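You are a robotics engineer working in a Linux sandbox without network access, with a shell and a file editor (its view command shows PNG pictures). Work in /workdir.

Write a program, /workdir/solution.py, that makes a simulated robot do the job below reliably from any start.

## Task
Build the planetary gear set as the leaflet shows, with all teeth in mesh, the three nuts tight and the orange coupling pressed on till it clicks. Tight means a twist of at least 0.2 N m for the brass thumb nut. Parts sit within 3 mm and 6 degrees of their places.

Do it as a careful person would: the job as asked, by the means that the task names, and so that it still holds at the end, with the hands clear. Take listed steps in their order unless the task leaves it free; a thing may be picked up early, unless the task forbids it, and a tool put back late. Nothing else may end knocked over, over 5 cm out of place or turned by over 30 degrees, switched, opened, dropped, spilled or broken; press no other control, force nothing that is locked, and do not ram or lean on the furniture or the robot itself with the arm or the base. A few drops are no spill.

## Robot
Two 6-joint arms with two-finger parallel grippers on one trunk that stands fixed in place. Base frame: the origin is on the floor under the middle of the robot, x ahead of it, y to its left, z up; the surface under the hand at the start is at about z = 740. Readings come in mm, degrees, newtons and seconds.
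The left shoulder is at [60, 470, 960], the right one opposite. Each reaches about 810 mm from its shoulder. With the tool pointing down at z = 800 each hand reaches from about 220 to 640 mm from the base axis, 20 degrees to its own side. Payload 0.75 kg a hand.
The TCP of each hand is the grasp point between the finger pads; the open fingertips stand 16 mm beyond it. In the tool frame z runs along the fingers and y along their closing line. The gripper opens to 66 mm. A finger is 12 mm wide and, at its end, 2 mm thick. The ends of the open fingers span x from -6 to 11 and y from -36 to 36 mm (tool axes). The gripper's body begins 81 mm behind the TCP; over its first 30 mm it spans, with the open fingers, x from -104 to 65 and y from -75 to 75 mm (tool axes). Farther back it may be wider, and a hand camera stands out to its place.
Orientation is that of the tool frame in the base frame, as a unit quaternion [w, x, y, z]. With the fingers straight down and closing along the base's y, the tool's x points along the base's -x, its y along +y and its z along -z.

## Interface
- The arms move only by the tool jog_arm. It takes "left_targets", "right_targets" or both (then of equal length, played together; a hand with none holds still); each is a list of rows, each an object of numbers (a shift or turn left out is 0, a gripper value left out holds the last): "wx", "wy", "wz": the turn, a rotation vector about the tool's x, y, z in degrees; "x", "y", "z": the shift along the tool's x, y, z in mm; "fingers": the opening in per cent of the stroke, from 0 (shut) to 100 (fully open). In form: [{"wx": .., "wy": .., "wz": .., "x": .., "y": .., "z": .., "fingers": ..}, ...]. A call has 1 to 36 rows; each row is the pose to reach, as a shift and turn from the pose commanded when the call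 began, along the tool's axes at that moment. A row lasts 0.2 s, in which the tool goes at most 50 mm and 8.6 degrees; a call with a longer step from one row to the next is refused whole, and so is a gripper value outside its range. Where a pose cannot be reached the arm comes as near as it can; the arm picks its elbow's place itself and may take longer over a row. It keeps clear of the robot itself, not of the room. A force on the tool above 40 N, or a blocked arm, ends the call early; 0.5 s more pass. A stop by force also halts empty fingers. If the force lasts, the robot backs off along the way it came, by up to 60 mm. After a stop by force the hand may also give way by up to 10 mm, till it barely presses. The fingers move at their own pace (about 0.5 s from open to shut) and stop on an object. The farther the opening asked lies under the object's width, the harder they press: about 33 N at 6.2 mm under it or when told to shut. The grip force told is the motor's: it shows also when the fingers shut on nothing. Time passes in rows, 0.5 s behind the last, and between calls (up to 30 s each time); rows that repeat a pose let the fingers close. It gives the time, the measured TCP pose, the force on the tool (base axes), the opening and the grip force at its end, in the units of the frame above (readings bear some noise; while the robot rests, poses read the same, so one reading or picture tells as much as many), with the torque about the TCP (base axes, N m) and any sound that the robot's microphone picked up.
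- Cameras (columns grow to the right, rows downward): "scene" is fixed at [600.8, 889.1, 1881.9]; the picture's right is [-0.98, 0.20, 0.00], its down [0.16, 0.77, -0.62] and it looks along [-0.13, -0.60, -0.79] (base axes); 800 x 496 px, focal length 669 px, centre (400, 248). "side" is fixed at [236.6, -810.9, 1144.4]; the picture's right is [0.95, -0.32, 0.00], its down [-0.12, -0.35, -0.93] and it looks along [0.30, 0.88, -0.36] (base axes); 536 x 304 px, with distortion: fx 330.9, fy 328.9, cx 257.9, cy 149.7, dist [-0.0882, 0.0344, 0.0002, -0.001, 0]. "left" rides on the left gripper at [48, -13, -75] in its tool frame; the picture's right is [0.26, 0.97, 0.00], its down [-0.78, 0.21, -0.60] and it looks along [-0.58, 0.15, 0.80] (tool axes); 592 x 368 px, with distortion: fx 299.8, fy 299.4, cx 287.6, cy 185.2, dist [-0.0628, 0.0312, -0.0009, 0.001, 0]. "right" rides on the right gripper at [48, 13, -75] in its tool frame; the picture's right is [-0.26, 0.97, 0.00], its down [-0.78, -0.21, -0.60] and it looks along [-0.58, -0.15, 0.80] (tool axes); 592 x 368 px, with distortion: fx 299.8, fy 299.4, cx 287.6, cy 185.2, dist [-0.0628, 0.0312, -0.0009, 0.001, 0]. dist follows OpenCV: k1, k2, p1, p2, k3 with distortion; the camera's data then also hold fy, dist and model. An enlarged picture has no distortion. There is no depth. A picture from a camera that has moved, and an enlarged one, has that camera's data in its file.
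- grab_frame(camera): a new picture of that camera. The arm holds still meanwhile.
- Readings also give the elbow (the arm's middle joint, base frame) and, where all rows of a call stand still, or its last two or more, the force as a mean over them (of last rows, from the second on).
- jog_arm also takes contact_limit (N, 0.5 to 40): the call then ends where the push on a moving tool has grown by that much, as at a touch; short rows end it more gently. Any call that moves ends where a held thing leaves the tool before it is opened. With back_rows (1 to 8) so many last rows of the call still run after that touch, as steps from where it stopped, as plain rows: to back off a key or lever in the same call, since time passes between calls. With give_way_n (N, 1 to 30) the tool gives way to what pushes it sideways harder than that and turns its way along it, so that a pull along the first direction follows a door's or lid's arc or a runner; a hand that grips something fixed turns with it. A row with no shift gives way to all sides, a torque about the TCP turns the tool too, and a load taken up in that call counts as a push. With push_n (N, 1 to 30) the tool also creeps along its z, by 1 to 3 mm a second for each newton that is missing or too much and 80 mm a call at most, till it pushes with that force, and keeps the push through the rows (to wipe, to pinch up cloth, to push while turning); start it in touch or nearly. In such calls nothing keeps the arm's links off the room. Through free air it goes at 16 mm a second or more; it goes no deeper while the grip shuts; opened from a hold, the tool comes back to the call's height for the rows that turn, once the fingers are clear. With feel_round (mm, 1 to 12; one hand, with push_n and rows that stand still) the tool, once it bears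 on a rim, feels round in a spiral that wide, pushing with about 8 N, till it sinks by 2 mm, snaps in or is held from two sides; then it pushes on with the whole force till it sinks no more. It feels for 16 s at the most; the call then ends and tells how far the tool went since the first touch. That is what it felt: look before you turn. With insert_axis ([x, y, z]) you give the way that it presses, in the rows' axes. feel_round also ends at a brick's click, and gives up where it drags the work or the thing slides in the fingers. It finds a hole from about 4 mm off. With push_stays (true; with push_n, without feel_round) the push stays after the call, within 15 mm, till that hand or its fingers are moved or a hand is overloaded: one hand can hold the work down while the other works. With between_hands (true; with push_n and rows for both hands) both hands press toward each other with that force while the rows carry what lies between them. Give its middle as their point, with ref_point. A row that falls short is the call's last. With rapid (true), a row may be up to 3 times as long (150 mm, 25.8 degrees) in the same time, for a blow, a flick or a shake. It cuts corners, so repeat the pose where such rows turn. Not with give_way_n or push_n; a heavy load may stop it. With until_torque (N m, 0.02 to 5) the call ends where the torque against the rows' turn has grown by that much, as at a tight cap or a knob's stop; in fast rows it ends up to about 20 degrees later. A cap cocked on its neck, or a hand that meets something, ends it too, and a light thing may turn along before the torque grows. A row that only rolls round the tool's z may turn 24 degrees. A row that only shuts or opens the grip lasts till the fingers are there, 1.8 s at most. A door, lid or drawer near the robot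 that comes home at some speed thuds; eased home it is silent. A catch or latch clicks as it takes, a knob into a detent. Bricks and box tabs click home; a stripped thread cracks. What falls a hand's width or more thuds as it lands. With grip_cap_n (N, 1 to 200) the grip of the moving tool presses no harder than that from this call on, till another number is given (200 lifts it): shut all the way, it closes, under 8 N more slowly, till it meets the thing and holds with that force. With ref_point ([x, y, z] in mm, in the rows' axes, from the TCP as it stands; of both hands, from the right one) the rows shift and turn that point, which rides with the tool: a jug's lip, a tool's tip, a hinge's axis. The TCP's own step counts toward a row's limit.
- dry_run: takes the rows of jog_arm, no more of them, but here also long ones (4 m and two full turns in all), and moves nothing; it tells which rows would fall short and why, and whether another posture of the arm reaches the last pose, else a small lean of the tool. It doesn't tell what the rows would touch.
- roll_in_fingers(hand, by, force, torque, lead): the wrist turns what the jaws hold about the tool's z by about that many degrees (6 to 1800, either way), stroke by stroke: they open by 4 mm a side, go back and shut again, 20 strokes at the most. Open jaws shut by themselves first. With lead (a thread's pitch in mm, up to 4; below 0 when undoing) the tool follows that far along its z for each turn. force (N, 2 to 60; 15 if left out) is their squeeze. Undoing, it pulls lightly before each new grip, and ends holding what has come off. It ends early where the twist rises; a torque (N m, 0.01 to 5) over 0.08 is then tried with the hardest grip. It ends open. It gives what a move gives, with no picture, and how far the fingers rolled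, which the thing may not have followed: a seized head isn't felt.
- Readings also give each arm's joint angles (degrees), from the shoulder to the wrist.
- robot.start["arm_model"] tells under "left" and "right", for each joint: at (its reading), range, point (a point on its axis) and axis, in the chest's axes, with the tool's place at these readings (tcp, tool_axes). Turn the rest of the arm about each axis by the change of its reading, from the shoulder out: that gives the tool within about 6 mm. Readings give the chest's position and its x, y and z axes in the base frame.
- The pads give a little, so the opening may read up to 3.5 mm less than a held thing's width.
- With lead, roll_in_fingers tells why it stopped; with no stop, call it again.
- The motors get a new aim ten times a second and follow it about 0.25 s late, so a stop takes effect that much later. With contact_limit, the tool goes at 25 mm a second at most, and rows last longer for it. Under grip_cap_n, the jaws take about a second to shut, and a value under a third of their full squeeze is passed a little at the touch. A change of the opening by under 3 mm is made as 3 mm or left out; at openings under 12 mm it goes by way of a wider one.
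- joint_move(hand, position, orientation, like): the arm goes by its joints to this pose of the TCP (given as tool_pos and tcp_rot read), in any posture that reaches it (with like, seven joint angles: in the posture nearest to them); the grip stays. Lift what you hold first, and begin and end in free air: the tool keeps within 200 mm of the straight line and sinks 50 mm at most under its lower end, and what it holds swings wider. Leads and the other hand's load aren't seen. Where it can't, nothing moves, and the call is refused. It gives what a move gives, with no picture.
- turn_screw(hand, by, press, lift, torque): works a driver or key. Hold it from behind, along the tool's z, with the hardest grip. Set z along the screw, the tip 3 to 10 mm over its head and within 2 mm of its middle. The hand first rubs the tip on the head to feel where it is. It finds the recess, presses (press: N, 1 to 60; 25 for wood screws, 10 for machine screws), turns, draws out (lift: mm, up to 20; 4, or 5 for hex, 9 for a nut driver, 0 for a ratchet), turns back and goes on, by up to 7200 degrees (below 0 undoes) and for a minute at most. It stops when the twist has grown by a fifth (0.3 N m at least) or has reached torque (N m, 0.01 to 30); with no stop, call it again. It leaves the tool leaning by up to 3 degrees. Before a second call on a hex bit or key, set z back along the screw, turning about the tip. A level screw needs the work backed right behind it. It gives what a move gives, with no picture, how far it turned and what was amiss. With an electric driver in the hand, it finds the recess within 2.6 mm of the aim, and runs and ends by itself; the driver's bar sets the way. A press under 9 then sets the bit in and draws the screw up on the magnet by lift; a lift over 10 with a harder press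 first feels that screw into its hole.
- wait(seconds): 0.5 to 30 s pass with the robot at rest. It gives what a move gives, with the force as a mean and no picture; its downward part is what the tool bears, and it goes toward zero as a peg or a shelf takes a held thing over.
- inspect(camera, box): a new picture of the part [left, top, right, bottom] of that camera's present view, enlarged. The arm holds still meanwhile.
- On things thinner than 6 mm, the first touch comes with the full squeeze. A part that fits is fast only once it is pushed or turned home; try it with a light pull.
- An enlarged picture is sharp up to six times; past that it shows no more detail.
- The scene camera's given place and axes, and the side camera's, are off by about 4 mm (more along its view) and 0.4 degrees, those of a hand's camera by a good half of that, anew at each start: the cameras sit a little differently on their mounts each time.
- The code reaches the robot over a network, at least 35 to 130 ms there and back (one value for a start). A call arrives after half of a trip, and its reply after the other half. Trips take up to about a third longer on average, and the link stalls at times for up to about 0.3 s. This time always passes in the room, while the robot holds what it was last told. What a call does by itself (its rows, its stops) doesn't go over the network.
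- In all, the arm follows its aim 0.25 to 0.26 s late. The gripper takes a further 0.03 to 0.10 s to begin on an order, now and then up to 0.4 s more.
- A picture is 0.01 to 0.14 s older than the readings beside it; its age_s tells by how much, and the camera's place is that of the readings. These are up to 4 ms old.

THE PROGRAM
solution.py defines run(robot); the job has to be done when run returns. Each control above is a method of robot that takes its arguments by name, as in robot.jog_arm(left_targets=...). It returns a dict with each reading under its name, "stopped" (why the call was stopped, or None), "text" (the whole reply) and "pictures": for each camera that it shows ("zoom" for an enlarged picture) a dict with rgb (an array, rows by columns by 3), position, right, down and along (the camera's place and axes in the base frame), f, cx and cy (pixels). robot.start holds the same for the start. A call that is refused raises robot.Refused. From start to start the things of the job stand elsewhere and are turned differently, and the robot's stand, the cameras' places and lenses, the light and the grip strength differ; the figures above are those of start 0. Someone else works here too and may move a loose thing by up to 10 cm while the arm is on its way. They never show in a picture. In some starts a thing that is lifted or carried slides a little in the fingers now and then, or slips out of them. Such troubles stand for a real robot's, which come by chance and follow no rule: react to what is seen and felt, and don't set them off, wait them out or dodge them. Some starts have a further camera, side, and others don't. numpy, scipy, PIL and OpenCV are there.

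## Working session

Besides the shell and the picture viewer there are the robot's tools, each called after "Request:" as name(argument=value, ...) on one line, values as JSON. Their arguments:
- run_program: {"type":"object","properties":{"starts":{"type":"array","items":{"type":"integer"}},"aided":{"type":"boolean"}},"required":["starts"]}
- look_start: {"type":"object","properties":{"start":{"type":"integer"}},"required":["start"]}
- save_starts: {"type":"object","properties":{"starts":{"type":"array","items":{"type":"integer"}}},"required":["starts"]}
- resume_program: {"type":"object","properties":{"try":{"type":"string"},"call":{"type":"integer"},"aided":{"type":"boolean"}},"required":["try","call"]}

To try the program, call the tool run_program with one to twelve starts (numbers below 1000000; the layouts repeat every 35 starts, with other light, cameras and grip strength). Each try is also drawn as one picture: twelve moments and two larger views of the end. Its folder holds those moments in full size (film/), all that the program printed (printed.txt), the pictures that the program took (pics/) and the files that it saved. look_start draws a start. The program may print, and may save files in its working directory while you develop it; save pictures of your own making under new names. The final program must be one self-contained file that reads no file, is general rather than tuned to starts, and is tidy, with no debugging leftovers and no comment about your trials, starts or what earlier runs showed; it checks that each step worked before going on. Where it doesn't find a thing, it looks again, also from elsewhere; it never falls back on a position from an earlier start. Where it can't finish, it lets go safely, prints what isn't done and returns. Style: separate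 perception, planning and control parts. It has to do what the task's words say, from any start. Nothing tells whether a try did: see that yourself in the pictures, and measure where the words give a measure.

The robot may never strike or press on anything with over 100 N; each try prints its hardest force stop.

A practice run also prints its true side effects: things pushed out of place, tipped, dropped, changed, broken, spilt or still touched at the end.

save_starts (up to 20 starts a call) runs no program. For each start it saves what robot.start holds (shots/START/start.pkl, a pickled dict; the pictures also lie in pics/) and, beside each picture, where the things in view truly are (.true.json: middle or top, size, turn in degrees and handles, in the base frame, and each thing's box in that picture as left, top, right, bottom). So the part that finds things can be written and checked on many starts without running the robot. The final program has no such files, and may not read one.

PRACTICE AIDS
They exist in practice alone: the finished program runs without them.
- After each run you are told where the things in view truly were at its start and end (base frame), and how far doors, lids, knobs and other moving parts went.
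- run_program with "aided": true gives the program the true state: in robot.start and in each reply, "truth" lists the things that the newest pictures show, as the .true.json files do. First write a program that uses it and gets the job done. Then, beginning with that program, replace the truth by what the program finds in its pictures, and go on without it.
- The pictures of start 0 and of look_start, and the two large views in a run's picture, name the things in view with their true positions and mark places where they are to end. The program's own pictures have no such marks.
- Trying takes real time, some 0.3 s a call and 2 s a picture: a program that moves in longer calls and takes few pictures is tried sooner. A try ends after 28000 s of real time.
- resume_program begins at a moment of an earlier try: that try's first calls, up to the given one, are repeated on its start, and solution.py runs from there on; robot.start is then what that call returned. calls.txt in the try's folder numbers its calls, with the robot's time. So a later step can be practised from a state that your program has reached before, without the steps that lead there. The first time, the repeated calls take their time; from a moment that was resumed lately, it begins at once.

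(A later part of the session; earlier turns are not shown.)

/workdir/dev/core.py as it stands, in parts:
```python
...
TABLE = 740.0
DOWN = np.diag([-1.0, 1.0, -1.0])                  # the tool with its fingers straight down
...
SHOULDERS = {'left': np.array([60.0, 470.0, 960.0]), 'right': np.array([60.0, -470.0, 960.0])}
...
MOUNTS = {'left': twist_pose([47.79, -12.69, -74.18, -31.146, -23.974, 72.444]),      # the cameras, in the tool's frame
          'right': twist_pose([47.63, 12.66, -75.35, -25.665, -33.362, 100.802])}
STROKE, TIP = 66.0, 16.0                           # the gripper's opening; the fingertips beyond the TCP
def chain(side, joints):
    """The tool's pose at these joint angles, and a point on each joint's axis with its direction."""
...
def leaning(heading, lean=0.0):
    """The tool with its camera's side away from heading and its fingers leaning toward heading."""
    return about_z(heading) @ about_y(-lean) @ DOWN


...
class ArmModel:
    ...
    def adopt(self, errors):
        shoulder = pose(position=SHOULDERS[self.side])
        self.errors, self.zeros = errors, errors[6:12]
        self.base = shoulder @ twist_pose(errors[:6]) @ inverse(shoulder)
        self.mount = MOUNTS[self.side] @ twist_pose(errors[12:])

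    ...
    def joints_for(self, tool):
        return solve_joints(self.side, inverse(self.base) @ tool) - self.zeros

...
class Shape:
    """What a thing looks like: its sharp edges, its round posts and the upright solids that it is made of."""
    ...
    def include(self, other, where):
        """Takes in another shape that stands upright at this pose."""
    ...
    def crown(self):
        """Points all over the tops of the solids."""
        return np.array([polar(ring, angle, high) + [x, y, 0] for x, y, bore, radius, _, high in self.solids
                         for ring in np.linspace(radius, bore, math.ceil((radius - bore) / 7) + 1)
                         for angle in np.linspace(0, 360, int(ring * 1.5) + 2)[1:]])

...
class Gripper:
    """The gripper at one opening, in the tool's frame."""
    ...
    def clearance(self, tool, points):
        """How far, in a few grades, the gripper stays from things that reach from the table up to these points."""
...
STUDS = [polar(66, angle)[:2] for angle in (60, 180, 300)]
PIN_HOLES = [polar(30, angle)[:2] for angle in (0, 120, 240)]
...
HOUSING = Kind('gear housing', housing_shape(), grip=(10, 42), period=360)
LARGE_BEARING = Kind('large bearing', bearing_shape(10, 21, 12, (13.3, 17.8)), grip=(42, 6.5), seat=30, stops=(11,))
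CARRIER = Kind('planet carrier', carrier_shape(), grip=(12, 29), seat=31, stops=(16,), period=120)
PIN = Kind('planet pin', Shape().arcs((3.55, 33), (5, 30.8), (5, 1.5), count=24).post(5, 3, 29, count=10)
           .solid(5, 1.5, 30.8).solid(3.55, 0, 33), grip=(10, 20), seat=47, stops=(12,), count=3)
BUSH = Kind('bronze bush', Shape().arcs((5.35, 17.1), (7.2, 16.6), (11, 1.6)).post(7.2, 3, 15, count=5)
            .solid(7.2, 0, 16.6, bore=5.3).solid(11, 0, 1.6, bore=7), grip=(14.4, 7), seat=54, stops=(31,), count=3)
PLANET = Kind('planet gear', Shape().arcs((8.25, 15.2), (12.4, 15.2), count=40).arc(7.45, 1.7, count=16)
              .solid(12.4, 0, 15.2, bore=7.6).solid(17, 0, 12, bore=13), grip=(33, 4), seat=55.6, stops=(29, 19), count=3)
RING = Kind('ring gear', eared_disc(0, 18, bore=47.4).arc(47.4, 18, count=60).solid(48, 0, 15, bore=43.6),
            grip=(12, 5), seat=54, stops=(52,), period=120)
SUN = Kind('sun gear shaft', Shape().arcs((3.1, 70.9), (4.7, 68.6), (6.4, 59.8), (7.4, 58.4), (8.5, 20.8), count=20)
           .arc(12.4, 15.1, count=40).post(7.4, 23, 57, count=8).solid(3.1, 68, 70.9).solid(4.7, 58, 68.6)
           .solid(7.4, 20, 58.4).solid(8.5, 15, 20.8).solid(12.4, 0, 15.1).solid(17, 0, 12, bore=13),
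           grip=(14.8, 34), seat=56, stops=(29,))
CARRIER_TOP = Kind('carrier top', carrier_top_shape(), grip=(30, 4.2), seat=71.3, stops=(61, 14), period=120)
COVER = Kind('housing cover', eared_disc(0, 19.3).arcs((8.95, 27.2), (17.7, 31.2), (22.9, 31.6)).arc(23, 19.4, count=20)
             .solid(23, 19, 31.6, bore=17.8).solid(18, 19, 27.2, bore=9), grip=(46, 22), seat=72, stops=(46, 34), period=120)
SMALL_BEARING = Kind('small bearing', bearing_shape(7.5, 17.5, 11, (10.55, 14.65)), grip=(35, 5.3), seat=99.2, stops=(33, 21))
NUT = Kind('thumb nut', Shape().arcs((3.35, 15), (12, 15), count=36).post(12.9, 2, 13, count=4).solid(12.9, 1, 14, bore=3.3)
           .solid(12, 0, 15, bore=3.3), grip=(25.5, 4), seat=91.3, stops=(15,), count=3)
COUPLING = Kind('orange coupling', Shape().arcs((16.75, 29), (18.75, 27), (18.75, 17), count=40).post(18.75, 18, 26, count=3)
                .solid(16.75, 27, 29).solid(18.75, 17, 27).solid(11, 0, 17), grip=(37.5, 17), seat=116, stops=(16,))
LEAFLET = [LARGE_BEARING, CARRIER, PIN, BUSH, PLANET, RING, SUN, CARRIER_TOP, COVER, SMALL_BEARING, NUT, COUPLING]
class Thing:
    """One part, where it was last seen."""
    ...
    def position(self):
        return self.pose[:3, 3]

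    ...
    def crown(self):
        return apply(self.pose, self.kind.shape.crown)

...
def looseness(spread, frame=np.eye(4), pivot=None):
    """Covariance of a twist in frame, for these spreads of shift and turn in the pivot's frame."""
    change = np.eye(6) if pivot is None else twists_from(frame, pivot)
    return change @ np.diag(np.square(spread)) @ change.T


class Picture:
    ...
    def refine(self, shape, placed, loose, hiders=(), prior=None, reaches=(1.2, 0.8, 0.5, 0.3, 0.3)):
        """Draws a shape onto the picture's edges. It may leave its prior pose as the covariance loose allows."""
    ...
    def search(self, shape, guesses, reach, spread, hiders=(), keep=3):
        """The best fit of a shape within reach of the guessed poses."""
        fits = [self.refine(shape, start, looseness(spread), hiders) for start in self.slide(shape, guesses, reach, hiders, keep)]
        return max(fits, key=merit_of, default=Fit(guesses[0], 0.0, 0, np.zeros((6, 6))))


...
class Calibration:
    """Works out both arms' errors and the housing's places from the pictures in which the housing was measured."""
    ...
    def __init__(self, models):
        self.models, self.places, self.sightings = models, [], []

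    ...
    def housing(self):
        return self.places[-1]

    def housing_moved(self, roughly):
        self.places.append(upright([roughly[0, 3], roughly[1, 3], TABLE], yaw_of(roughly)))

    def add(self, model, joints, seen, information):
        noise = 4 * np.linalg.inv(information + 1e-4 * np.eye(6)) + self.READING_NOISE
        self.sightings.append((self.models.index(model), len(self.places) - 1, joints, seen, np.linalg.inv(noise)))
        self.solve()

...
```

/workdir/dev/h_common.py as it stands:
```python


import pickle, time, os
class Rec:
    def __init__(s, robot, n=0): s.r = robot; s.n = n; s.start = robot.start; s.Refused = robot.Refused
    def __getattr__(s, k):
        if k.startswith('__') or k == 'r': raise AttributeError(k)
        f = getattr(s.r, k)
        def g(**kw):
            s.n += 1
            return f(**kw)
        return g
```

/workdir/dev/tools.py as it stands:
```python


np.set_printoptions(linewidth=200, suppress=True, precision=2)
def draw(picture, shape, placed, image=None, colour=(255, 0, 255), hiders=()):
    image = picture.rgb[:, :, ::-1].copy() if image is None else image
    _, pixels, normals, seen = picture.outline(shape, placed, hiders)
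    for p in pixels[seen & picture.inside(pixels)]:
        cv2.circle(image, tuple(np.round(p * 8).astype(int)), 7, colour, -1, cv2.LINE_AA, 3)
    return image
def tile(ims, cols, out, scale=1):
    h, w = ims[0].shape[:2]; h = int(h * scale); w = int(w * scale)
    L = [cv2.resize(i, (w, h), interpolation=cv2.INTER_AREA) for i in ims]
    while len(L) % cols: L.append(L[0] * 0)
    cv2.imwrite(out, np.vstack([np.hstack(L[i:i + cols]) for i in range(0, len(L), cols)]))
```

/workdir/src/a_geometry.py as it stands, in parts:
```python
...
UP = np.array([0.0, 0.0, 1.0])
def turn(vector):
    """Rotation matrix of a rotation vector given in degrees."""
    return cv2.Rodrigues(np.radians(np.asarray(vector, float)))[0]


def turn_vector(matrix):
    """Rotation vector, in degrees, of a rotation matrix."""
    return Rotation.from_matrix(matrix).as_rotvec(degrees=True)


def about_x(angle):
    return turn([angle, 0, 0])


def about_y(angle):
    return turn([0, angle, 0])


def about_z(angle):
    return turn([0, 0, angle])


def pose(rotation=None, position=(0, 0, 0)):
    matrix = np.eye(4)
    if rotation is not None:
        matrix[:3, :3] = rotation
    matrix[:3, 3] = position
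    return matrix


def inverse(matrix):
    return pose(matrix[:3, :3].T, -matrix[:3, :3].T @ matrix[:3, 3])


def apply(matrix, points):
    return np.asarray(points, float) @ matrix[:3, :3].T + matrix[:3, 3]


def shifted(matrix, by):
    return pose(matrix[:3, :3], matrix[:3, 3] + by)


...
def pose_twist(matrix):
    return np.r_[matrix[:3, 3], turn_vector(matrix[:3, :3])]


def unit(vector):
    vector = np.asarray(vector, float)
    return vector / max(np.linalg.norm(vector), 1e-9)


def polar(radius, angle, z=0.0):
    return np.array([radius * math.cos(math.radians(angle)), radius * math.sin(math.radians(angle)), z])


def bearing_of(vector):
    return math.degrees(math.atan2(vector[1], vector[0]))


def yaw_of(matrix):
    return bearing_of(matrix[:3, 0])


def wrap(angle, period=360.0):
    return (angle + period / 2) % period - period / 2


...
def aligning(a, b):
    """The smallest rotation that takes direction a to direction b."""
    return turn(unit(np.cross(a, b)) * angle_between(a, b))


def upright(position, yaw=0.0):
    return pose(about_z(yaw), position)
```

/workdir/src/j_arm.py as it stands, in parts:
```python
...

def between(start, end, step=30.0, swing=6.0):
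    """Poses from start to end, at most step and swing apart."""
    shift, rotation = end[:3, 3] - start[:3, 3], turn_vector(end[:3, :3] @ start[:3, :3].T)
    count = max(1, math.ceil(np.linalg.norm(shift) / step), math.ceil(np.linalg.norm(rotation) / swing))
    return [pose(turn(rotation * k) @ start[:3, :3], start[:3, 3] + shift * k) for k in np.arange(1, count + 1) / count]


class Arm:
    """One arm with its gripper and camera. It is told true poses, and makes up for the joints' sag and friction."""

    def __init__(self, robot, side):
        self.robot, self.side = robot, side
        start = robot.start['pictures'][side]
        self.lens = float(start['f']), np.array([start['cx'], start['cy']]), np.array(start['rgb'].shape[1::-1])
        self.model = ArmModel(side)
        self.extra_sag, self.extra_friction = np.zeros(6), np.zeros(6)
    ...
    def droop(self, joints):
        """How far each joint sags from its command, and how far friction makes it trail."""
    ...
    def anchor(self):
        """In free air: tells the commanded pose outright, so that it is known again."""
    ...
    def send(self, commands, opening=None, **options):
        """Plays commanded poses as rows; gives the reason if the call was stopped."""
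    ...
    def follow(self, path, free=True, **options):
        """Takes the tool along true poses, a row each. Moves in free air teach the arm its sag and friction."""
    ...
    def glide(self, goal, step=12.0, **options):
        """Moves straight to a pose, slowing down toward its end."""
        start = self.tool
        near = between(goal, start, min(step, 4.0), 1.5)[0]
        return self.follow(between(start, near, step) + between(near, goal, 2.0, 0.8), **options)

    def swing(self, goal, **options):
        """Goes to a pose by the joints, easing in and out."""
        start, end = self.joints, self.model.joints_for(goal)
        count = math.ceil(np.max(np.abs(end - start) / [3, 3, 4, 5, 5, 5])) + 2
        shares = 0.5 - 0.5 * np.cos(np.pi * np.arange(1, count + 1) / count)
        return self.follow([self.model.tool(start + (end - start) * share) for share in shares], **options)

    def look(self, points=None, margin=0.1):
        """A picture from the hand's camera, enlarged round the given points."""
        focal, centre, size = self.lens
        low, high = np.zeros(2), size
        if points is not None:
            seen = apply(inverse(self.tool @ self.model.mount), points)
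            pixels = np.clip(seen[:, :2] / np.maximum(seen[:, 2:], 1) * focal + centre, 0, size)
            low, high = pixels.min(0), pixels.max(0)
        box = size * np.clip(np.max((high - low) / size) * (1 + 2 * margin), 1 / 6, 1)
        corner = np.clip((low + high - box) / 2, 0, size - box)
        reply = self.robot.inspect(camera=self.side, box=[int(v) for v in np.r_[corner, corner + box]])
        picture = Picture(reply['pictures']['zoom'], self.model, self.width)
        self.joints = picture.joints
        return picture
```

```bash
cd /workdir; cat > src/g_bench.py <<'EOF'


class Bench:
    """What is known about the things on the table, and how pictures keep it up to date."""

    ON_TABLE = (5, 5, 0.5, 0.15, 0.15, 5)
    TURNING = (CARRIER, PIN, BUSH, PLANET, CARRIER_TOP)

    def __init__(self, models):
        self.calibration = Calibration(models)
        self.housing, self.things = None, []
        self.clutter = np.zeros((0, 3))

    def loose(self, kind=None):
        return [thing for thing in self.things if not thing.mounted and kind in (None, thing.kind)]

    def mounted(self, *kinds):
        return [thing for thing in self.things if thing.mounted and (not kinds or thing.kind in kinds)]

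    def obstacles(self, *but):
        return np.vstack([self.clutter] + [thing.crown for thing in self.things if thing not in but])

    def hiders(self, *but, near=None):
        return [(thing.kind.shape, thing.pose) for thing in self.things if thing not in but
                and (near is None or np.linalg.norm(thing.position[:2] - near[:2]) < 80 + thing.kind.radius)]

    def slots(self, kind):
        """The free places in the housing for this kind of part, each with the thing that it sits on."""
        if kind is PIN:
            carrier = self.mounted(CARRIER)[0]
            spots = [(apply(carrier.pose, [*hole, 22]), carrier) for hole in PIN_HOLES]
        elif kind in (BUSH, PLANET):
            spots = [(apply(pin.pose, [0, 0, pin.kind.height]), pin) for pin in self.mounted(PIN if kind is BUSH else BUSH)]
        elif kind is NUT:
            spots = [(apply(self.housing.pose, [*stud, 101]), self.housing) for stud in STUDS]
        else:
            base = {SUN: CARRIER, CARRIER_TOP: CARRIER, SMALL_BEARING: SUN, COUPLING: SUN}.get(kind, HOUSING)
            spots = [(apply(thing.pose, [0, 0, thing.kind.height]), thing) for thing in self.mounted(base)]
        yaw = yaw_of(spots[0][1].pose) + (60 if kind is CARRIER else 0)
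        return [(upright([x, y, self.housing.position[2] + kind.seat], yaw), base) for (x, y, _), base in spots
                if all(math.hypot(x - other.position[0], y - other.position[1]) > 12 for other in self.mounted(kind))]

    def move_group(self, group, lead, placed):
        change = placed @ inverse(lead.pose)
        for thing in group:
            thing.pose = change @ thing.pose

    def fit_group(self, picture, group, lead, prior, spread, reaches):
        shape = Shape()
        for thing in group:
            relative = inverse(lead.pose) @ thing.pose
            shape.include(thing.kind.shape, upright(relative[:3, 3], yaw_of(relative)))
        hiders = self.hiders(*group, near=lead.position)
        return picture.refine(shape, lead.pose, looseness(spread), hiders, prior, reaches)

    def see_assembly(self, picture, learn=False):
        """Sets the housing, with all that is in it, to where this picture shows it; then finds the carrier's turn."""
        fixed = [thing for thing in self.mounted() if thing.kind not in self.TURNING]
        self.move_group(self.mounted(), self.housing, self.calibration.housing)
        fit = self.fit_group(picture, fixed, self.housing, None, (1, 1, 0.7, 0.15, 0.15, 0.4), (2.5, 1.5, 0.8, 0.5, 0.3))
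        if fit.score > 0.3:
            self.move_group(self.mounted(), self.housing, fit.pose)
            if learn and fit.score > 0.5 and fit.count > 120:
                self.calibration.add(picture.model, picture.joints, inverse(picture.camera) @ fit.pose, fit.information)
        if self.mounted(CARRIER) and not self.mounted(COVER):
            self.see_carrier(picture)
        return fit

    def see_carrier(self, picture):
        group, carrier = self.mounted(*self.TURNING), self.mounted(CARRIER)[0]
        centred = self.housing.pose @ upright([0, 0, CARRIER.seat], yaw_of(inverse(self.housing.pose) @ carrier.pose))
        fit = self.fit_group(picture, group, carrier, centred, (0.2, 0.2, 0.3, 0.3, 0.3, 3), (2.5, 1.5, 0.8, 0.5, 0.3))
        if fit.score > 0.3:
            self.move_group(group, carrier, fit.pose)
        return fit

    def see_mounted(self, picture, thing, expected):
        """Fits a part near its place in the housing; it may still stand too high."""
        hiders = self.hiders(thing, near=expected[:3, 3])
        loose = looseness((0.7, 0.7, 2, 2, 2, 5))
        starts = [thing.pose] + [shifted(expected, UP * height) for height in np.arange(0, thing.kind.stops[-1], 2.0)]
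        return max((picture.refine(thing.kind.shape, start, loose, hiders) for start in starts), key=merit_of)

    def see_loose(self, picture, thing, reach):
        """Fits a part that stands on the table within reach of where it was last seen."""
        turns = (0,) if not thing.kind.period else (-6, -3, 0, 3, 6)
        guesses = [upright([*thing.position[:2], TABLE], yaw_of(thing.pose) + angle) for angle in turns]
        return picture.search(thing.kind.shape, guesses, reach, self.ON_TABLE, self.hiders(thing, near=thing.position))

    def see_held(self, picture, thing, hold):
        """Fits the part in the fingers; hold is its pose in the tool's frame as last known."""
        expected, pinch = picture.tool @ hold, picture.tool @ pose(position=Gripper.PINCH)
        loose = looseness((1.5, 1, 1.5, 1.5, 2.5, 2), expected, pinch)
        return picture.refine(thing.kind.shape, expected, loose, self.hiders(thing, near=expected[:3, 3]),
                              reaches=(2.5, 1.8, 1.2, 0.8, 0.5, 0.3, 0.3))
EOF
cat > src/i_plan.py <<'EOF'


# ======================================================================== planning

Grasp = collections.namedtuple('Grasp', 'cost heading lean side')
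Move = collections.namedtuple('Move', 'cost arm grasp goal')
LEANS = (0, 6, 12, 18, 24, 30, 36, 43, 50, 57)
TIGHTNESS = {7.0: 0.0, 4.0: 0.3, 2.0: 1.2, 0.7: 4.0, 0.0: math.inf}
WALLS = {HOUSING: 51.0, RING: 49.9}                 # what is too wide for the gripper is taken by its wall


def grasp_pose(kind, placed, heading, lean, side=0):
    """The tool's pose that holds a part at this pose; side tells which side of a wide part's wall is held."""
    rotation, slant = leaning(heading, lean), math.radians(lean)
    spot = polar(side * WALLS.get(kind, 0), heading + 90, kind.grip[1] + 3 * math.cos(slant) + 5 * math.sin(slant))
    tilt = aligning(UP, placed[:3, 2])
    return pose(tilt @ rotation, placed[:3, 3] + tilt @ (spot - rotation @ Gripper.PINCH))


def strain(model, tool, rise):
    """How awkward it is for an arm to come down by rise to this pose."""
    poses = tool, shifted(tool, UP * rise)
    if not all(model.reaches(each) for each in poses):
        return math.inf
    joints = np.array([model.joints_for(each) for each in poses])
    return (max(0.0, 40 - joints[:, 2].min()) / 11) ** 2 + (joints[0, 5] / 70) ** 2 + max(0.0, 30 - joints[:, 4].min()) / 10


def grasp_cost(model, kind, placed, heading, lean, side, rise, spare, obstacles):
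    tool = grasp_pose(kind, placed, heading, lean, side)
    cost = strain(model, tool, rise)
    if cost < math.inf:
        cost += TIGHTNESS[Gripper(min(kind.grip[0] + spare, STROKE)).clearance(tool, obstacles)]
    return cost


def nearby(points, centre, radius=190.0):
    return points[np.linalg.norm(points[:, :2] - centre[:2], axis=1) < radius]


def own_obstacles(kind, placed):
    """The parts of a wide thing that the fingers must miss when they take it by its wall."""
    if kind not in WALLS:
        return np.zeros((0, 3))
    return apply(placed, kind.shape.crown[np.linalg.norm(kind.shape.crown[:, :2], axis=1) > 57])


def grasps(model, kind, placed, lean, rise, spare, obstacles):
    """The ways to hold a part at this pose with this lean, best first."""
    ahead = bearing_of(placed[:3, 3] - SHOULDERS[model.side])
    obstacles = np.vstack([nearby(obstacles, placed[:3, 3]), own_obstacles(kind, placed)])
    found = [Grasp(grasp_cost(model, kind, placed, heading, lean, side, rise, spare, obstacles), heading, lean, side)
             for heading in ahead + np.arange(-105, 106, 7.5 if kind in WALLS else 15) for side in ((1, -1) if kind in WALLS else (0,))]
    return sorted(grasp for grasp in found if grasp.cost < math.inf)


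def plan_move(arms, thing, goals, rise, obstacles, any_turn=False):
    """The best way for one arm to take a thing and set it at one of the goals; None if there is none."""
    kind, best = thing.kind, Move(math.inf, None, None, None)
    for lean, arm in itertools.product(LEANS, arms):
        if lean / 8 >= best.cost:
            break
        takes = grasps(arm.model, kind, thing.pose, lean, 40, 12, obstacles)
        for goal in goals if takes else ():
            ahead = bearing_of(goal[:3, 3] - SHOULDERS[arm.side])
            around = np.vstack([nearby(obstacles, goal[:3, 3]), own_obstacles(kind, goal)[:0 if any_turn else None]])
            if kind.period and not any_turn:
                options = [(take, ahead + wrap(take.heading + yaw_of(goal) - yaw_of(thing.pose) - ahead, kind.period) + extra)
                           for take in takes for extra in (0, -kind.period, kind.period)]
            else:
                options = [(takes[0], ahead + angle) for angle in range(-105, 106, 15)]
            for take, heading in options:
                if lean / 8 + take.cost < best.cost and abs(heading - ahead) < 110:
                    cost = lean / 8 + take.cost + grasp_cost(arm.model, kind, goal, heading, lean, take.side, rise, 6, around)
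                    if cost < best.cost:
                        best = Move(cost, arm, take, upright(goal[:3, 3], yaw_of(thing.pose) + heading - take.heading))
    return best if best.arm else None


def within_reach(model, tool):
    """The pose itself, or one as much nearer to the shoulder as the arm needs."""
    inward = unit((SHOULDERS[model.side] - tool[:3, 3]) * [1, 1, 0])
    for _ in range(60):
        if model.joints_for(tool)[2] > 24:
            break
        tool = shifted(tool, 3 * inward)
    return tool


def route(model, start, goal, obstacles, load):
    """A path over the obstacles from start to goal; load holds the points, in the tool's frame, that hang from it."""
    reach = 55 + np.linalg.norm(load[:, :2], axis=1).max()
    track = np.linspace(start[:2, 3], goal[:2, 3], 12)
    under = np.linalg.norm(obstacles[:, None, :2] - track, axis=2).min(1) < reach
    floor = obstacles[under, 2].max(initial=TABLE + 20) + 18
    ends = []
    for end in (start, goal):
        high = shifted(end, UP * max(0.0, floor - apply(end, load)[:, 2].min()))
        inward = unit((SHOULDERS[model.side] - end[:3, 3]) * [1, 1, 0])
        back = shifted(high, inward * np.clip((end[0, 3] - 570) / max(-inward[0], 0.5), 0, 250))
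        ends.append((within_reach(model, high), within_reach(model, back)))
    (up, leave), (down, arrive) = ends
    first, last = model.joints_for(leave), model.joints_for(arrive)
    count = math.ceil(max(np.max(np.abs(last - first)) / 5, np.linalg.norm(arrive[:3, 3] - leave[:3, 3]) / 28)) + 1
    across = [pose(model.tool(first + (last - first) * share)[:3, :3], leave[:3, 3] + (arrive - leave)[:3, 3] * share)
              for share in 0.5 - 0.5 * np.cos(np.pi * np.arange(1, count + 1) / count)]
    across = [within_reach(model, shifted(tool, UP * max(0.0, floor - apply(tool, load)[:, 2].min()))) for tool in across]
    near = between(goal, down, 5.0)[0]
    legs = between(start, up, 22) + between(up, leave) + across + between(arrive, down) + between(down, near, 18)
    return legs + between(near, goal, 2.0)
EOF
python - <<'EOF'
s=open('/workdir/src/j_arm.py').read()
i=s.index('def between'); j=s.index('class Arm')
open('/workdir/src/a_geometry.py','a').write('\n\n'+s[i:j].rstrip()+'\n')
s=s[:i]+s[j:]
s=s.replace('''    def look(self''','''    def grip(self, opening, **options):
        """Moves the fingers alone."""
        return self.send([self.command], opening, **options)

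    def look(self''')
open('/workdir/src/j_arm.py','w').write(s)
EOF
cat > dev/h_phys.py <<'EOF'

def viewpoint(arm, point, distance, lean=0, swing=0, roll=0, bank=0):
    heading = bearing_of(point - SHOULDERS[arm.side])
    for extra in range(0, 70, 4):
        for k in (1, 0.7, 0.4):
            R = about_z(heading + swing * k) @ about_x(bank) @ about_y(-(lean + extra)) @ DOWN @ about_z(roll)
            eye = point - R @ unit([-0.36, 0, 0.93]) * distance
            T = pose(R, eye - R @ MOUNTS[arm.side][:3, 3])
            if arm.model.reaches(T) and arm.model.joints_for(T)[2] > 26: return T
def ball(p, r): return np.array(p) + r * np.vstack([np.eye(3), -np.eye(3)])

class Job:
    def __init__(s, robot):
        s.robot = robot; s.arms = {k: Arm(robot, k) for k in ('left', 'right')}; s.bench = Bench([a.model for a in s.arms.values()]); s.k = 0
        s.hold = None; s.held = None; s.parked = set()
    def snap(s, tag, pic, *items):
        im = None
        for (shape, placed, hid), col in zip(items, ((255, 0, 255), (0, 255, 255), (255, 255, 0))): im = draw(pic, shape, placed, im, col, hid)
        im = pic.rgb[:, :, ::-1].copy() if im is None else im
        cv2.putText(im, f'{s.robot.n} {tag}', (4, 14), 0, 0.5, (0, 0, 255), 1); cv2.imwrite(f'd{s.robot.n:03d}.jpg', im)
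    def save(s, name):
        r = s.robot; s.n = r.n; s.robot = None
        for a in s.arms.values(): a.robot = None
        kinds = {id(k): k.name for k in LEAFLET + [HOUSING]}
        for t in s.bench.things: t.kind = t.kind.name
        import types
        st = dict(n=s.n, parked=s.parked, things=[t.__dict__ for t in s.bench.things], arms={k: {n: v for n, v in a.__dict__.items() if n != 'model'} for k, a in s.arms.items()},
                  errors=[a.model.errors for a in s.arms.values()], places=s.bench.calibration.places, sightings=s.bench.calibration.sightings)
        pickle.dump(st, open(f'{name}.pkl', 'wb'))
        K = {k.name: k for k in LEAFLET + [HOUSING]}
        for t in s.bench.things: t.kind = K[t.kind]
        s.robot = r
        for a in s.arms.values(): a.robot = r
        print('saved', name, 'call', s.n, 't', s.arms['left'].reply['t'])
    def load(s, path):
        st = pickle.load(open(path, 'rb')); K = {k.name: k for k in LEAFLET + [HOUSING]}; s.robot.n = st['n']; s.parked = st['parked']
        for (k, a), e in zip(s.arms.items(), st['errors']): a.__dict__.update(st['arms'][k]); a.robot = s.robot; a.model.adopt(e)
        s.bench.calibration.places, s.bench.calibration.sightings = st['places'], st['sightings']
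        for d in st['things']:
            t = Thing(None, None); t.__dict__.update(d); t.kind = K[d['kind']]; s.bench.things.append(t)
        s.bench.housing = s.bench.things[0]
    def travel(s, arm, goal, **kw):
        for o in s.arms.values():
            if o is not arm and o.side not in s.parked: s.park(o)
        s.parked.discard(arm.side)
        load = np.array([[0, 0, TIP + 3.]]) if s.held is None else np.vstack([[0, 0, TIP + 3.], apply(s.hold, s.held.kind.bounds)])
        return arm.follow(route(arm.model, arm.tool, goal, s.bench.obstacles(s.held), load), **kw)
    def park(s, arm):
        sg = 1 if arm.side == 'left' else -1
        arm.follow(route(arm.model, arm.tool, pose(leaning(-10 * sg, 0), SHOULDERS[arm.side] + polar(270, -10 * sg, 20)), s.bench.obstacles(), np.array([[0, 0, TIP + 3.]])), opening=STROKE); s.parked.add(arm.side)
    def calibrate(s, a):
        b = s.bench; cal = b.calibration; s.parked.discard(a.side)
        for i, (d, lean, sw, roll, bank) in enumerate([(280, 0, 0, 0, 0), (260, 20, 35, 30, 0), (260, 10, -35, -30, 0), (230, 0, 0, 50, -15), (230, 0, 0, -50, 15), (250, 35, 0, 0, 0)]):
            H = cal.housing; a.swing(viewpoint(a, H[:3, 3] + [0, 0, 50], d, lean, sw, roll, bank))
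            pic = a.look(ball(H[:3, 3] + [0, 0, 45], 95), 0.15 if i < 2 else 0.05)
            f = pic.search(HOUSING.shape, [H @ pose(about_z(x)) for x in ((-4, 0, 4) if i < 2 else (0,))], 35 if i < 2 else 10, (20, 20, 20, 5, 5, 10))
            f = pic.refine(HOUSING.shape, f.pose, looseness((20, 20, 20, 5, 5, 10)), reaches=(5, 4, 3, 2, 1.5, 1, .5, .3))
            if f.score > 0.4: cal.add(a.model, pic.joints, inverse(pic.camera) @ f.pose, f.information)
            else: print('calib miss', f.score)
        b.housing.pose = cal.housing
    def drag(s, arm, target):
        b = s.bench; H = b.housing; pull = bearing_of(target - H.position[:2]); best = None
        for lean in LEANS:
            for g in grasps(arm.model, HOUSING, H.pose, lean, 70, 14, b.obstacles(H)):
                c = g.cost + lean / 8 + (wrap(g.heading + 90 * g.side - pull, 180) / 25) ** 2
                if best is None or c < best[0]: best = (c, g)
        g = best[1]; print('drag', g, 'pull', pull)
        s.travel(arm, shifted(grasp_pose(HOUSING, H.pose, *g[1:]), UP * 70), opening=24)
        pic = arm.look(H.bounds); f = b.see_assembly(pic); T = grasp_pose(HOUSING, H.pose, *g[1:])
        arm.glide(T); print('err', (arm.tool - T)[:3, 3]); print(arm.grip(0), arm.width, arm.force)
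        start = arm.tool; hold = inverse(start) @ H.pose; shift = np.r_[target - H.position[:2], 0]; way = unit(shift); lead = np.zeros(6)
        for i in range(40):
            done = (arm.tool - start)[:3, 3] @ way; left = np.linalg.norm(shift) - done
            if left < 4: break
            aim = arm.model.joints_for(shifted(start, way * (done + min(left, 14))))
            goal = chain(arm.side, aim - arm.droop(aim)[0] + lead)[0]
            st = arm.send(between(arm.command, goal, 7, 2))
            e = pose_twist(inverse(pose(position=arm.tool[:3, 3])) @ arm.tool @ inverse(start) @ pose(position=start[:3, 3]))
            print(i, 'done %.1f' % done, (arm.tool - start)[:3, 3], turn_vector(arm.tool[:3, :3] @ start[:3, :3].T), arm.force, lead, st)
            if st: lead[:] = 0; continue
            lead += 0.6 * (aim - arm.joints)
        arm.follow(between(arm.tool, arm.tool) * 3, free=False); arm.grip(22); H.pose = arm.tool @ hold
        arm.glide(shifted(arm.tool, UP * 70)); arm.anchor()
        b.calibration.housing_moved(H.pose); H.pose = b.calibration.housing
        for sw in (25, -25):
            arm.swing(viewpoint(arm, H.position + [0, 0, 50], 250, 0, sw), opening=STROKE); pic = arm.look(H.bounds, 0.15)
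            f = pic.search(HOUSING.shape, [H.pose @ pose(about_z(x)) for x in range(-15, 16, 3)], 20, (20, 20, 1, .3, .3, 10))
            b.calibration.add(arm.model, pic.joints, inverse(pic.camera) @ f.pose, f.information); H.pose = b.calibration.housing; print('housing', f.score, H.position, yaw_of(H.pose))
    def pick(s, thing, move):
        arm, g, kind, b = move.arm, move.grasp, thing.kind, s.bench
        above = 25 + kind.height - kind.grip[1]
        s.travel(arm, within_reach(arm.model, shifted(grasp_pose(kind, thing.pose, *g[1:]), UP * max(above, 45))), opening=STROKE)
        pic = arm.look(np.vstack([thing.bounds, ball(thing.position, 30)]), 0.15); f = b.see_loose(pic, thing, 25); s.snap('pick %.2f' % f.score, pic, (kind.shape, f.pose, ()))
        print(' found %.2f' % f.score, f.pose[:3, 3] - thing.position); thing.pose = f.pose
        T = grasp_pose(kind, thing.pose, *g[1:])
        arm.follow(between(arm.tool, shifted(T, UP * (above - 12)), 8) * 1, opening=min(STROKE, kind.grip[0] + 12))
        arm.glide(T, 8); e0 = (arm.tool - T)[:3, 3]
        if np.linalg.norm(e0) > 0.9: arm.follow([T] * 2)
        e = (arm.tool - T)[:3, 3]; T = arm.tool; arm.grip(0); print(' grasp err', e0, e, 'width', arm.width, 'F', arm.reply[arm.side + '_grip_force'], 'moved', (arm.tool - T)[:3, 3])
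        s.hold = inverse(T) @ thing.pose; s.held = thing; s.hold[1, 3] -= apply(s.hold, [0, 0, kind.grip[1]])[1] if not g.side else 0
        st = arm.glide(within_reach(arm.model, shifted(T, UP * 35)), 8); s.see_held(arm); print(' lifted', st, arm.width, arm.force)
    def see_held(s, arm):
        t = s.held; t.pose = arm.tool @ s.hold; pic = arm.look(t.bounds, 0.15); f = s.bench.see_held(pic, t, s.hold)
        new = inverse(pic.tool) @ f.pose; print('  held %.2f n%d' % (f.score, f.count), pose_twist(inverse(s.hold) @ new)); s.snap('held %.2f' % f.score, pic, (t.kind.shape, f.pose, ()))
        if f.score > 0.3: s.hold = new
        t.pose = pic.tool @ s.hold
    def slot(s, thing, goal):
        slot, base = min(s.bench.slots(thing.kind), key=lambda x: np.linalg.norm(x[0][:3, 3] - goal[:3, 3]))
        k = thing.kind; yaw = yaw_of(goal) + (wrap(yaw_of(slot) - yaw_of(goal), k.period) if k.period else 0)
        return pose(aligning(UP, s.bench.housing.pose[:3, 2]) @ about_z(yaw), slot[:3, 3])
    def see_all(s, arm, goal):
        b = s.bench; t = s.held; t.pose = arm.tool @ s.hold
        pic = arm.look(); f = b.see_assembly(pic); t.pose = pic.tool @ s.hold
        s.snap('asm %.2f' % f.score, pic, *[(x.kind.shape, x.pose, b.hiders(x, near=x.position)) for x in [b.housing] + b.mounted(CARRIER) + [t]])
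        goal = s.slot(t, goal); e = pose_twist(inverse(goal) @ t.pose); return goal, e, f
    def insert(s, arm, goal):
        t = s.held; k = t.kind; b = s.bench
        s.travel(arm, shifted(goal, UP * (k.stops[0] + 4)) @ inverse(s.hold)); s.see_held(arm)
        for stop in k.stops:
            if stop != k.stops[0]: arm.glide(shifted(goal, UP * (stop + 2)) @ inverse(s.hold), 4, free=False)
            for i in range(5):
                goal, e, f = s.see_all(arm, goal); print('  align %.2f n%d' % (f.score, f.count), e, 'H', pose_twist(inverse(b.calibration.housing) @ b.housing.pose))
                if np.linalg.norm(e[:2]) < 0.45 and np.abs(e[3:5]).max() < 0.7 and (abs(e[5]) < 0.4 or not k.period): break
                if not k.period: goal = goal @ upright([0, 0, 0], e[5])
                arm.follow(between(arm.tool, shifted(goal, UP * max(stop - 1.5, min(e[2] - 1, stop + 2))) @ inverse(s.hold), 1.5, 0.7) * 1)
        if not k.period: goal = goal @ upright([0, 0, 0], e[5])
        st = arm.follow(between(arm.tool, shifted(goal, -UP * 3) @ inverse(s.hold), 2, 1), free=False)
        s.see_held(arm); goal, e, f = s.see_all(arm, goal); print('  down', st, e, arm.force)
        return goal, e
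    def release(s, arm, goal):
        t = s.held; k = t.kind; b = s.bench
        arm.follow([arm.tool] * 2, free=False); arm.grip(k.grip[0] + 6); s.held = None
        arm.follow(between(arm.tool, within_reach(arm.model, shifted(arm.tool, UP * (k.height - k.grip[1] + 25))), 5), free=False); arm.anchor()
        arm.follow(between(arm.tool, within_reach(arm.model, shifted(arm.tool, UP * 40)), 14), opening=STROKE)
        pic = arm.look(b.housing.bounds); b.see_assembly(pic, learn=True); goal = s.slot(t, goal)
        pic = arm.look(apply(goal, k.bounds), 0.3); b.see_assembly(pic); goal = s.slot(t, goal); f = b.see_mounted(pic, t, goal); t.pose = f.pose; t.mounted = True
        print('  seated %.2f' % f.score, pose_twist(inverse(goal) @ f.pose), 'z', (inverse(b.housing.pose) @ f.pose)[2, 3]); s.snap('seated', pic, (k.shape, f.pose, b.hiders(t)))
    def mount(s, kind):
        b = s.bench; t0 = time.time(); goals = [g for g, _ in b.slots(kind)]
        moves = [(plan_move(s.arms.values(), t, goals, kind.stops[0] + 5, b.obstacles(t)), t) for t in b.loose(kind)]
        move, t = min((m for m in moves if m[0]), key=lambda m: m[0].cost); print(kind.name, move.arm.side, 'cost %.1f' % move.cost, np.array(move.grasp), 'plan %.1fs' % (time.time() - t0))
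        s.pick(t, move); goal, e = s.insert(move.arm, move.goal); return move.arm, goal, e

def setup(j):
    b = j.bench; b.calibration.housing_moved(upright(np.array([489, 44, 740]) + polar(4, -92), -92))
    b.housing = Thing(HOUSING, b.calibration.housing); b.housing.mounted = True; b.things = [b.housing]
    for k, x, y, yaw in [(LARGE_BEARING, 433, 238, 0), (CARRIER, 478, 451, 177), (PIN, 438, 359, 0), (PIN, 544, 177, 0), (PIN, 672, 361, 0), (BUSH, 373, 366, 0), (BUSH, 492, 284, 0), (BUSH, 478, 377, 0),
        (PLANET, 405, 316, 0), (PLANET, 298, 398, 0), (PLANET, 326, -8, 0), (RING, 526, -139, 6), (SUN, 279, 336, 0), (CARRIER_TOP, 601, -301, 168), (COVER, 313, -168, -86), (SMALL_BEARING, 509, -256, 0),
        (NUT, 281, 250, 0), (NUT, 328, 40, 0), (NUT, 252, -30, 0), (COUPLING, 295, -342, 0)]: b.things.append(Thing(k, upright([x, y, 740], yaw)))
    for a in j.arms.values(): a.anchor(); j.park(a)
    for a in (j.arms['right'], j.arms['left']):
        j.calibrate(a)
        if a.side == 'right': j.park(a)
EOF
cat > dev/r1.py <<'EOF'
def run(robot):
    j = Job(Rec(robot)); setup(j); j.save('cal')
    j.drag(j.arms['left'], np.array([432., 110])); j.save('drag')
    for k in (LARGE_BEARING, CARRIER, PIN):
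        arm, goal, e = j.mount(k); j.release(arm, goal); j.save(k.name.replace(' ', '_'))
EOF
cat > dev/build.sh <<'EOF'
#!/bin/bash
cd /workdir; cat src/*.py > dev/core.py; cat dev/core.py dev/tools.py > dev/lib.py
if [ -n "$1" ]; then (cat dev/lib.py dev/h_common.py; for f in "$@"; do cat dev/$f; done) > solution.py; else cp dev/core.py solution.py; fi
python -m py_compile solution.py && python dev/lint.py solution.py
EOF
cat > dev/lint.py <<'EOF'
import sys,symtable,builtins
src=open(sys.argv[1]).read(); top=symtable.symtable(src,'x','exec'); g={s.get_name() for s in top.get_symbols() if s.is_assigned() or s.is_imported() or s.is_namespace()}|set(dir(builtins))
def walk(t):
    for s in t.get_symbols():
        if s.is_global() and s.is_referenced() and s.get_name() not in g: print('undefined',s.get_name(),'in',t.get_name())
    for c in t.get_children(): walk(c)
walk(top)
EOF
dev/build.sh h_phys.py r1.py; cd dev; cat > t.py <<'EOF'
import sys; sys.path.insert(0,'..')
from solution import *
class Fake:
    class Refused(Exception): pass
    def __init__(s): s.start=pickle.load(open('../shots/0/start.pkl','rb'))
    def joint_move(s,**k): return s.start
    def jog_arm(s,**k): return {**s.start,'stopped':None}
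j=Job(Rec(Fake())); Job.calibrate=lambda s,a:None; setup(j); b=j.bench
b.housing.pose=upright([432,110,740],-92)
for k in LEAFLET:
  for i in range(k.count):
    t0=time.time(); goals=[g for g,_ in b.slots(k)]
    moves=[(plan_move(j.arms.values(),t,goals,k.stops[0]+5,b.obstacles(t)),t) for t in b.loose(k)]
    ok=[m for m in moves if m[0]]
    if not ok: print(k.name,'none'); t=b.loose(k)[0]; t.pose=goals[0]; t.mounted=True; continue
    m,t=min(ok,key=lambda m:m[0].cost); print(k.name,m.arm.side,'%.1f'%m.cost,np.array(m.grasp),'%.1fs'%(time.time()-t0)); t.pose=m.goal; t.mounted=True
EOF
OMP_NUM_THREADS=1 python t.py
```

```text
large bearing left 5.1 [  0.36 -46.88   6.     0.  ] 0.2s
planet carrier left 0.2 [ 0.18 27.4   0.    0.  ] 0.0s
planet pin left 0.0 [  0.   -31.19   0.     0.  ] 0.2s
planet pin left 0.0 [  0.   -16.36   0.     0.  ] 0.1s
planet pin left 1.8 [  0.  -10.1  12.    0. ] 0.0s
bronze bush left 0.3 [  0.   -18.38   0.     0.  ] 0.2s
bronze bush left 0.3 [  0.   -23.29   0.     0.  ] 0.1s
bronze bush left 0.3 [  0.   -12.54   0.     0.  ] 0.0s
planet gear left 0.3 [  0.   -24.05   0.     0.  ] 0.3s
planet gear left 0.4 [  0.05 -45.9    0.     0.  ] 0.1s
planet gear left 1.2 [  0.67 -16.83   0.     0.  ] 0.0s
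ring gear right 5.6 [ 1.24 35.39 30.    1.  ] 0.4s
sun gear shaft left 0.0 [  0.   -31.46   0.     0.  ] 0.0s
carrier top right 5.9 [ 1.36 17.35 30.    0.  ] 0.1s
housing cover left 4.5 [  0.   -68.37  30.     0.  ] 0.1s
small bearing right 10.1 [  1.82 -19.52  30.     0.  ] 0.1s
thumb nut left 0.3 [  0.   -44.87   0.     0.  ] 0.9s
thumb nut left 0.3 [  0.   -68.99   0.     0.  ] 0.6s
thumb nut left 3.8 [  1.21 -13.07  18.     0.  ] 0.7s
orange coupling right 9.0 [  4.24 -46.42  30.     0.  ] 0.1s
```

Request:
run_program(starts=[0])

```text
start 0: the program ran to its end; ended at 193 s after 139 calls; force stops 2, the hardest at 40 N; side effects: none; picture: runs/015_start0/film.png
truly, at the start (base frame, mm): gear housing middle [489.0, 44.0, 790.0], turned -92.0 degrees; large bearing middle [431.0, 230.0, 746.0], turned -111.0 degrees; planet carrier middle [472.0, 442.0, 762.0], turned 176.0 degrees; planet pin middle [543.0, 169.0, 756.0], turned -72.0 degrees; bronze bush middle [491.0, 276.0, 749.0], turned 170.0 degrees; planet gear middle [297.0, 392.0, 748.0], turned -13.0 degrees; planet pin middle [671.0, 353.0, 756.0], turned -100.0 degrees; bronze bush middle [373.0, 359.0, 749.0], turned -44.0 degrees; planet gear middle [324.0, -14.0, 748.0], turned -109.0 degrees; planet pin middle [438.0, 351.0, 756.0], turned 20.0 degrees; bronze bush middle [477.0, 369.0, 749.0], turned 54.0 degrees; planet gear middle [404.0, 308.0, 748.0], turned 176.0 degrees; ring gear middle [522.0, -142.0, 749.0], turned 6.0 degrees; sun gear shaft middle [278.0, 331.0, 775.0], turned 134.0 degrees; carrier top middle [599.0, -301.0, 745.0], turned 168.0 degrees; housing cover middle [318.0, -160.0, 756.0], turned -86.0 degrees
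truly, at the end (base frame, mm): gear housing middle [437.0, 108.0, 790.0], turned -92.0 degrees; large bearing middle [437.0, 104.0, 776.0], turned -108.0 degrees; planet carrier middle [517.0, 502.0, 762.0], turned 177.0 degrees; planet pin middle [438.0, 135.0, 786.0], turned -81.0 degrees; bronze bush middle [491.0, 276.0, 749.0], turned 170.0 degrees; planet gear middle [297.0, 392.0, 748.0], turned -13.0 degrees; planet pin middle [671.0, 353.0, 756.0], turned -100.0 degrees; bronze bush middle [373.0, 359.0, 749.0], turned -44.0 degrees; planet gear middle [324.0, -14.0, 748.0], turned -109.0 degrees; planet pin middle [438.0, 351.0, 756.0], turned 20.0 degrees; bronze bush middle [477.0, 369.0, 749.0], turned 54.0 degrees; planet gear middle [404.0, 308.0, 748.0], turned 176.0 degrees; ring gear middle [522.0, -142.0, 749.0], turned 6.0 degrees; sun gear shaft middle [278.0, 331.0, 775.0], turned 134.0 degrees; carrier top middle [599.0, -301.0, 745.0], turned 168.0 degrees; housing cover middle [318.0, -160.0, 756.0], turned -86.0 degrees
.06  0.01 -0.07]
  align 0.75 n153 [-0.12 -0.47  9.32 -0.02  0.2   0.14] H [-0.01  0.02 -0.01 -0.02  0.02 -0.06]
  align 0.73 n156 [-0.19 -0.11  9.21  0.23 -0.07  0.07] H [ 0.03 -0.09  0.21 -0.01  0.03 -0.06]
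  held 0.87 n162 [-0.11  0.07  0.12  0.15  0.18  0.  ]
  down None [-0.19  0.23  1.21  0.29  0.24 -0.18] [-4.9  4.1  8.3]
  seated 0.91 [-0.26  0.21  0.58  0.12 -0.1  -0.18] z 30.580239229958693
saved large_bearing call 82 t 128.8
planet carrier left cost 0.2 [ 0.16 27.4   0.    0.  ] plan 0.0s
 found 0.15 [31.79 -3.14  0.01]
 grasp err [ 1.05 -0.48  0.8 ] [ 0.87 -0.38  0.61] width 0.0 F 26.0 moved [-0.1 -0.  -0.1]
  held 0.09 n123 [ 0.01 -0.01  0.6   0.18  0.43  0.04]
 lifted None 0.0 [ 1.7  1.2 -5.4]
  held 0.28 n123 [ 0.36 -0.69 -0.7   0.03 -0.16  1.12]
  align 0.78 n161 [-0.71  1.22 19.7   0.04  0.07 -0.19] H [ 0.49  0.15  0.14  0.04 -0.01 -0.22]
  align 0.76 n160 [-1.24  0.25 17.3   0.04 -0.02  0.13] H [ 0.27  0.07 -0.03  0.03 -0.01 -0.16]
  align 0.80 n160 [-0.08 -0.83 16.53 -0.3   0.14  0.14] H [ 0.1   0.01  0.15  0.   -0.02 -0.21]
  align 0.79 n160 [ 0.76  0.47 15.96  0.06 -0.04  0.07] H [ 0.2   0.14  0.11  0.01 -0.02 -0.21]
  align 0.77 n160 [-0.37 -0.79 14.53  0.16 -0.09  0.08] H [ 0.11  0.03 -0.03  0.04 -0.01 -0.21]
  held 0.28 n124 [-0.61 -0.44 -0.8  -1.46  0.18 -0.43]
  down None [-1.45 -0.25 -1.73 -0.37  0.11  0.12] [-0.8  1.   3.1]
  seated 0.30 [ 0.21  0.08 11.67 -0.74  0.82 -0.32] z 42.67463997960351
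saved planet_carrier call 111 t 163.2
planet pin left cost 2.0 [  0.   -31.19   6.     0.  ] plan 0.7s
 found 0.75 [-6.3  -7.16  0.16]
 grasp err [-0.38 -0.9   0.78] [-0.78  0.49 -2.  ] width 8.6 F 33.1 moved [-0.09  0.21 -0.1 ]
  held 0.82 n49 [-0.4  -0.29  0.15 -0.22 -0.43 -0.03]
 lifted None 8.6 [ 2.2 -1.8 -6.3]
  held 0.73 n51 [-0.14  0.07  0.27  0.09 -0.1  -0.01]
  align 0.77 n179 [ 0.93 -1.59 17.56 -0.02 -0.02  0.12] H [ 0.31 -0.1   0.18  0.04 -0.   -0.08]
  align 0.74 n175 [ 0.7  -1.61 14.51 -0.24 -0.15  0.09] H [ 0.21 -0.12  0.26  0.1   0.03 -0.18]
  align 0.56 n169 [-1.06  0.74 11.82  0.22 -0.02  0.42] H [ 0.45 -0.86 -0.26  0.02  0.02 -0.56]
  align 0.26 n152 [-0.47 -1.57 11.72 -0.1  -0.25  0.21] H [ 0.  0.  0.  0.  0. -0.]
  align 0.24 n126 [-0.14 -0.21 11.05  0.11 -0.09 -0.07] H [ 0.  0.  0.  0.  0. -0.]
  held 0.79 n30 [ 1.75 -1.82 -1.32 -2.76 -1.22  0.15]
  down None [ 1.62 -2.16 -4.89 -2.41 -1.18  0.42] [-2.2  1.8  3.2]
  seated 0.25 [-0.16 -1.46 10.66 -1.34 -1.76  0.  ] z 89.76323606359756
saved planet_pin call 139 t 192.7
```

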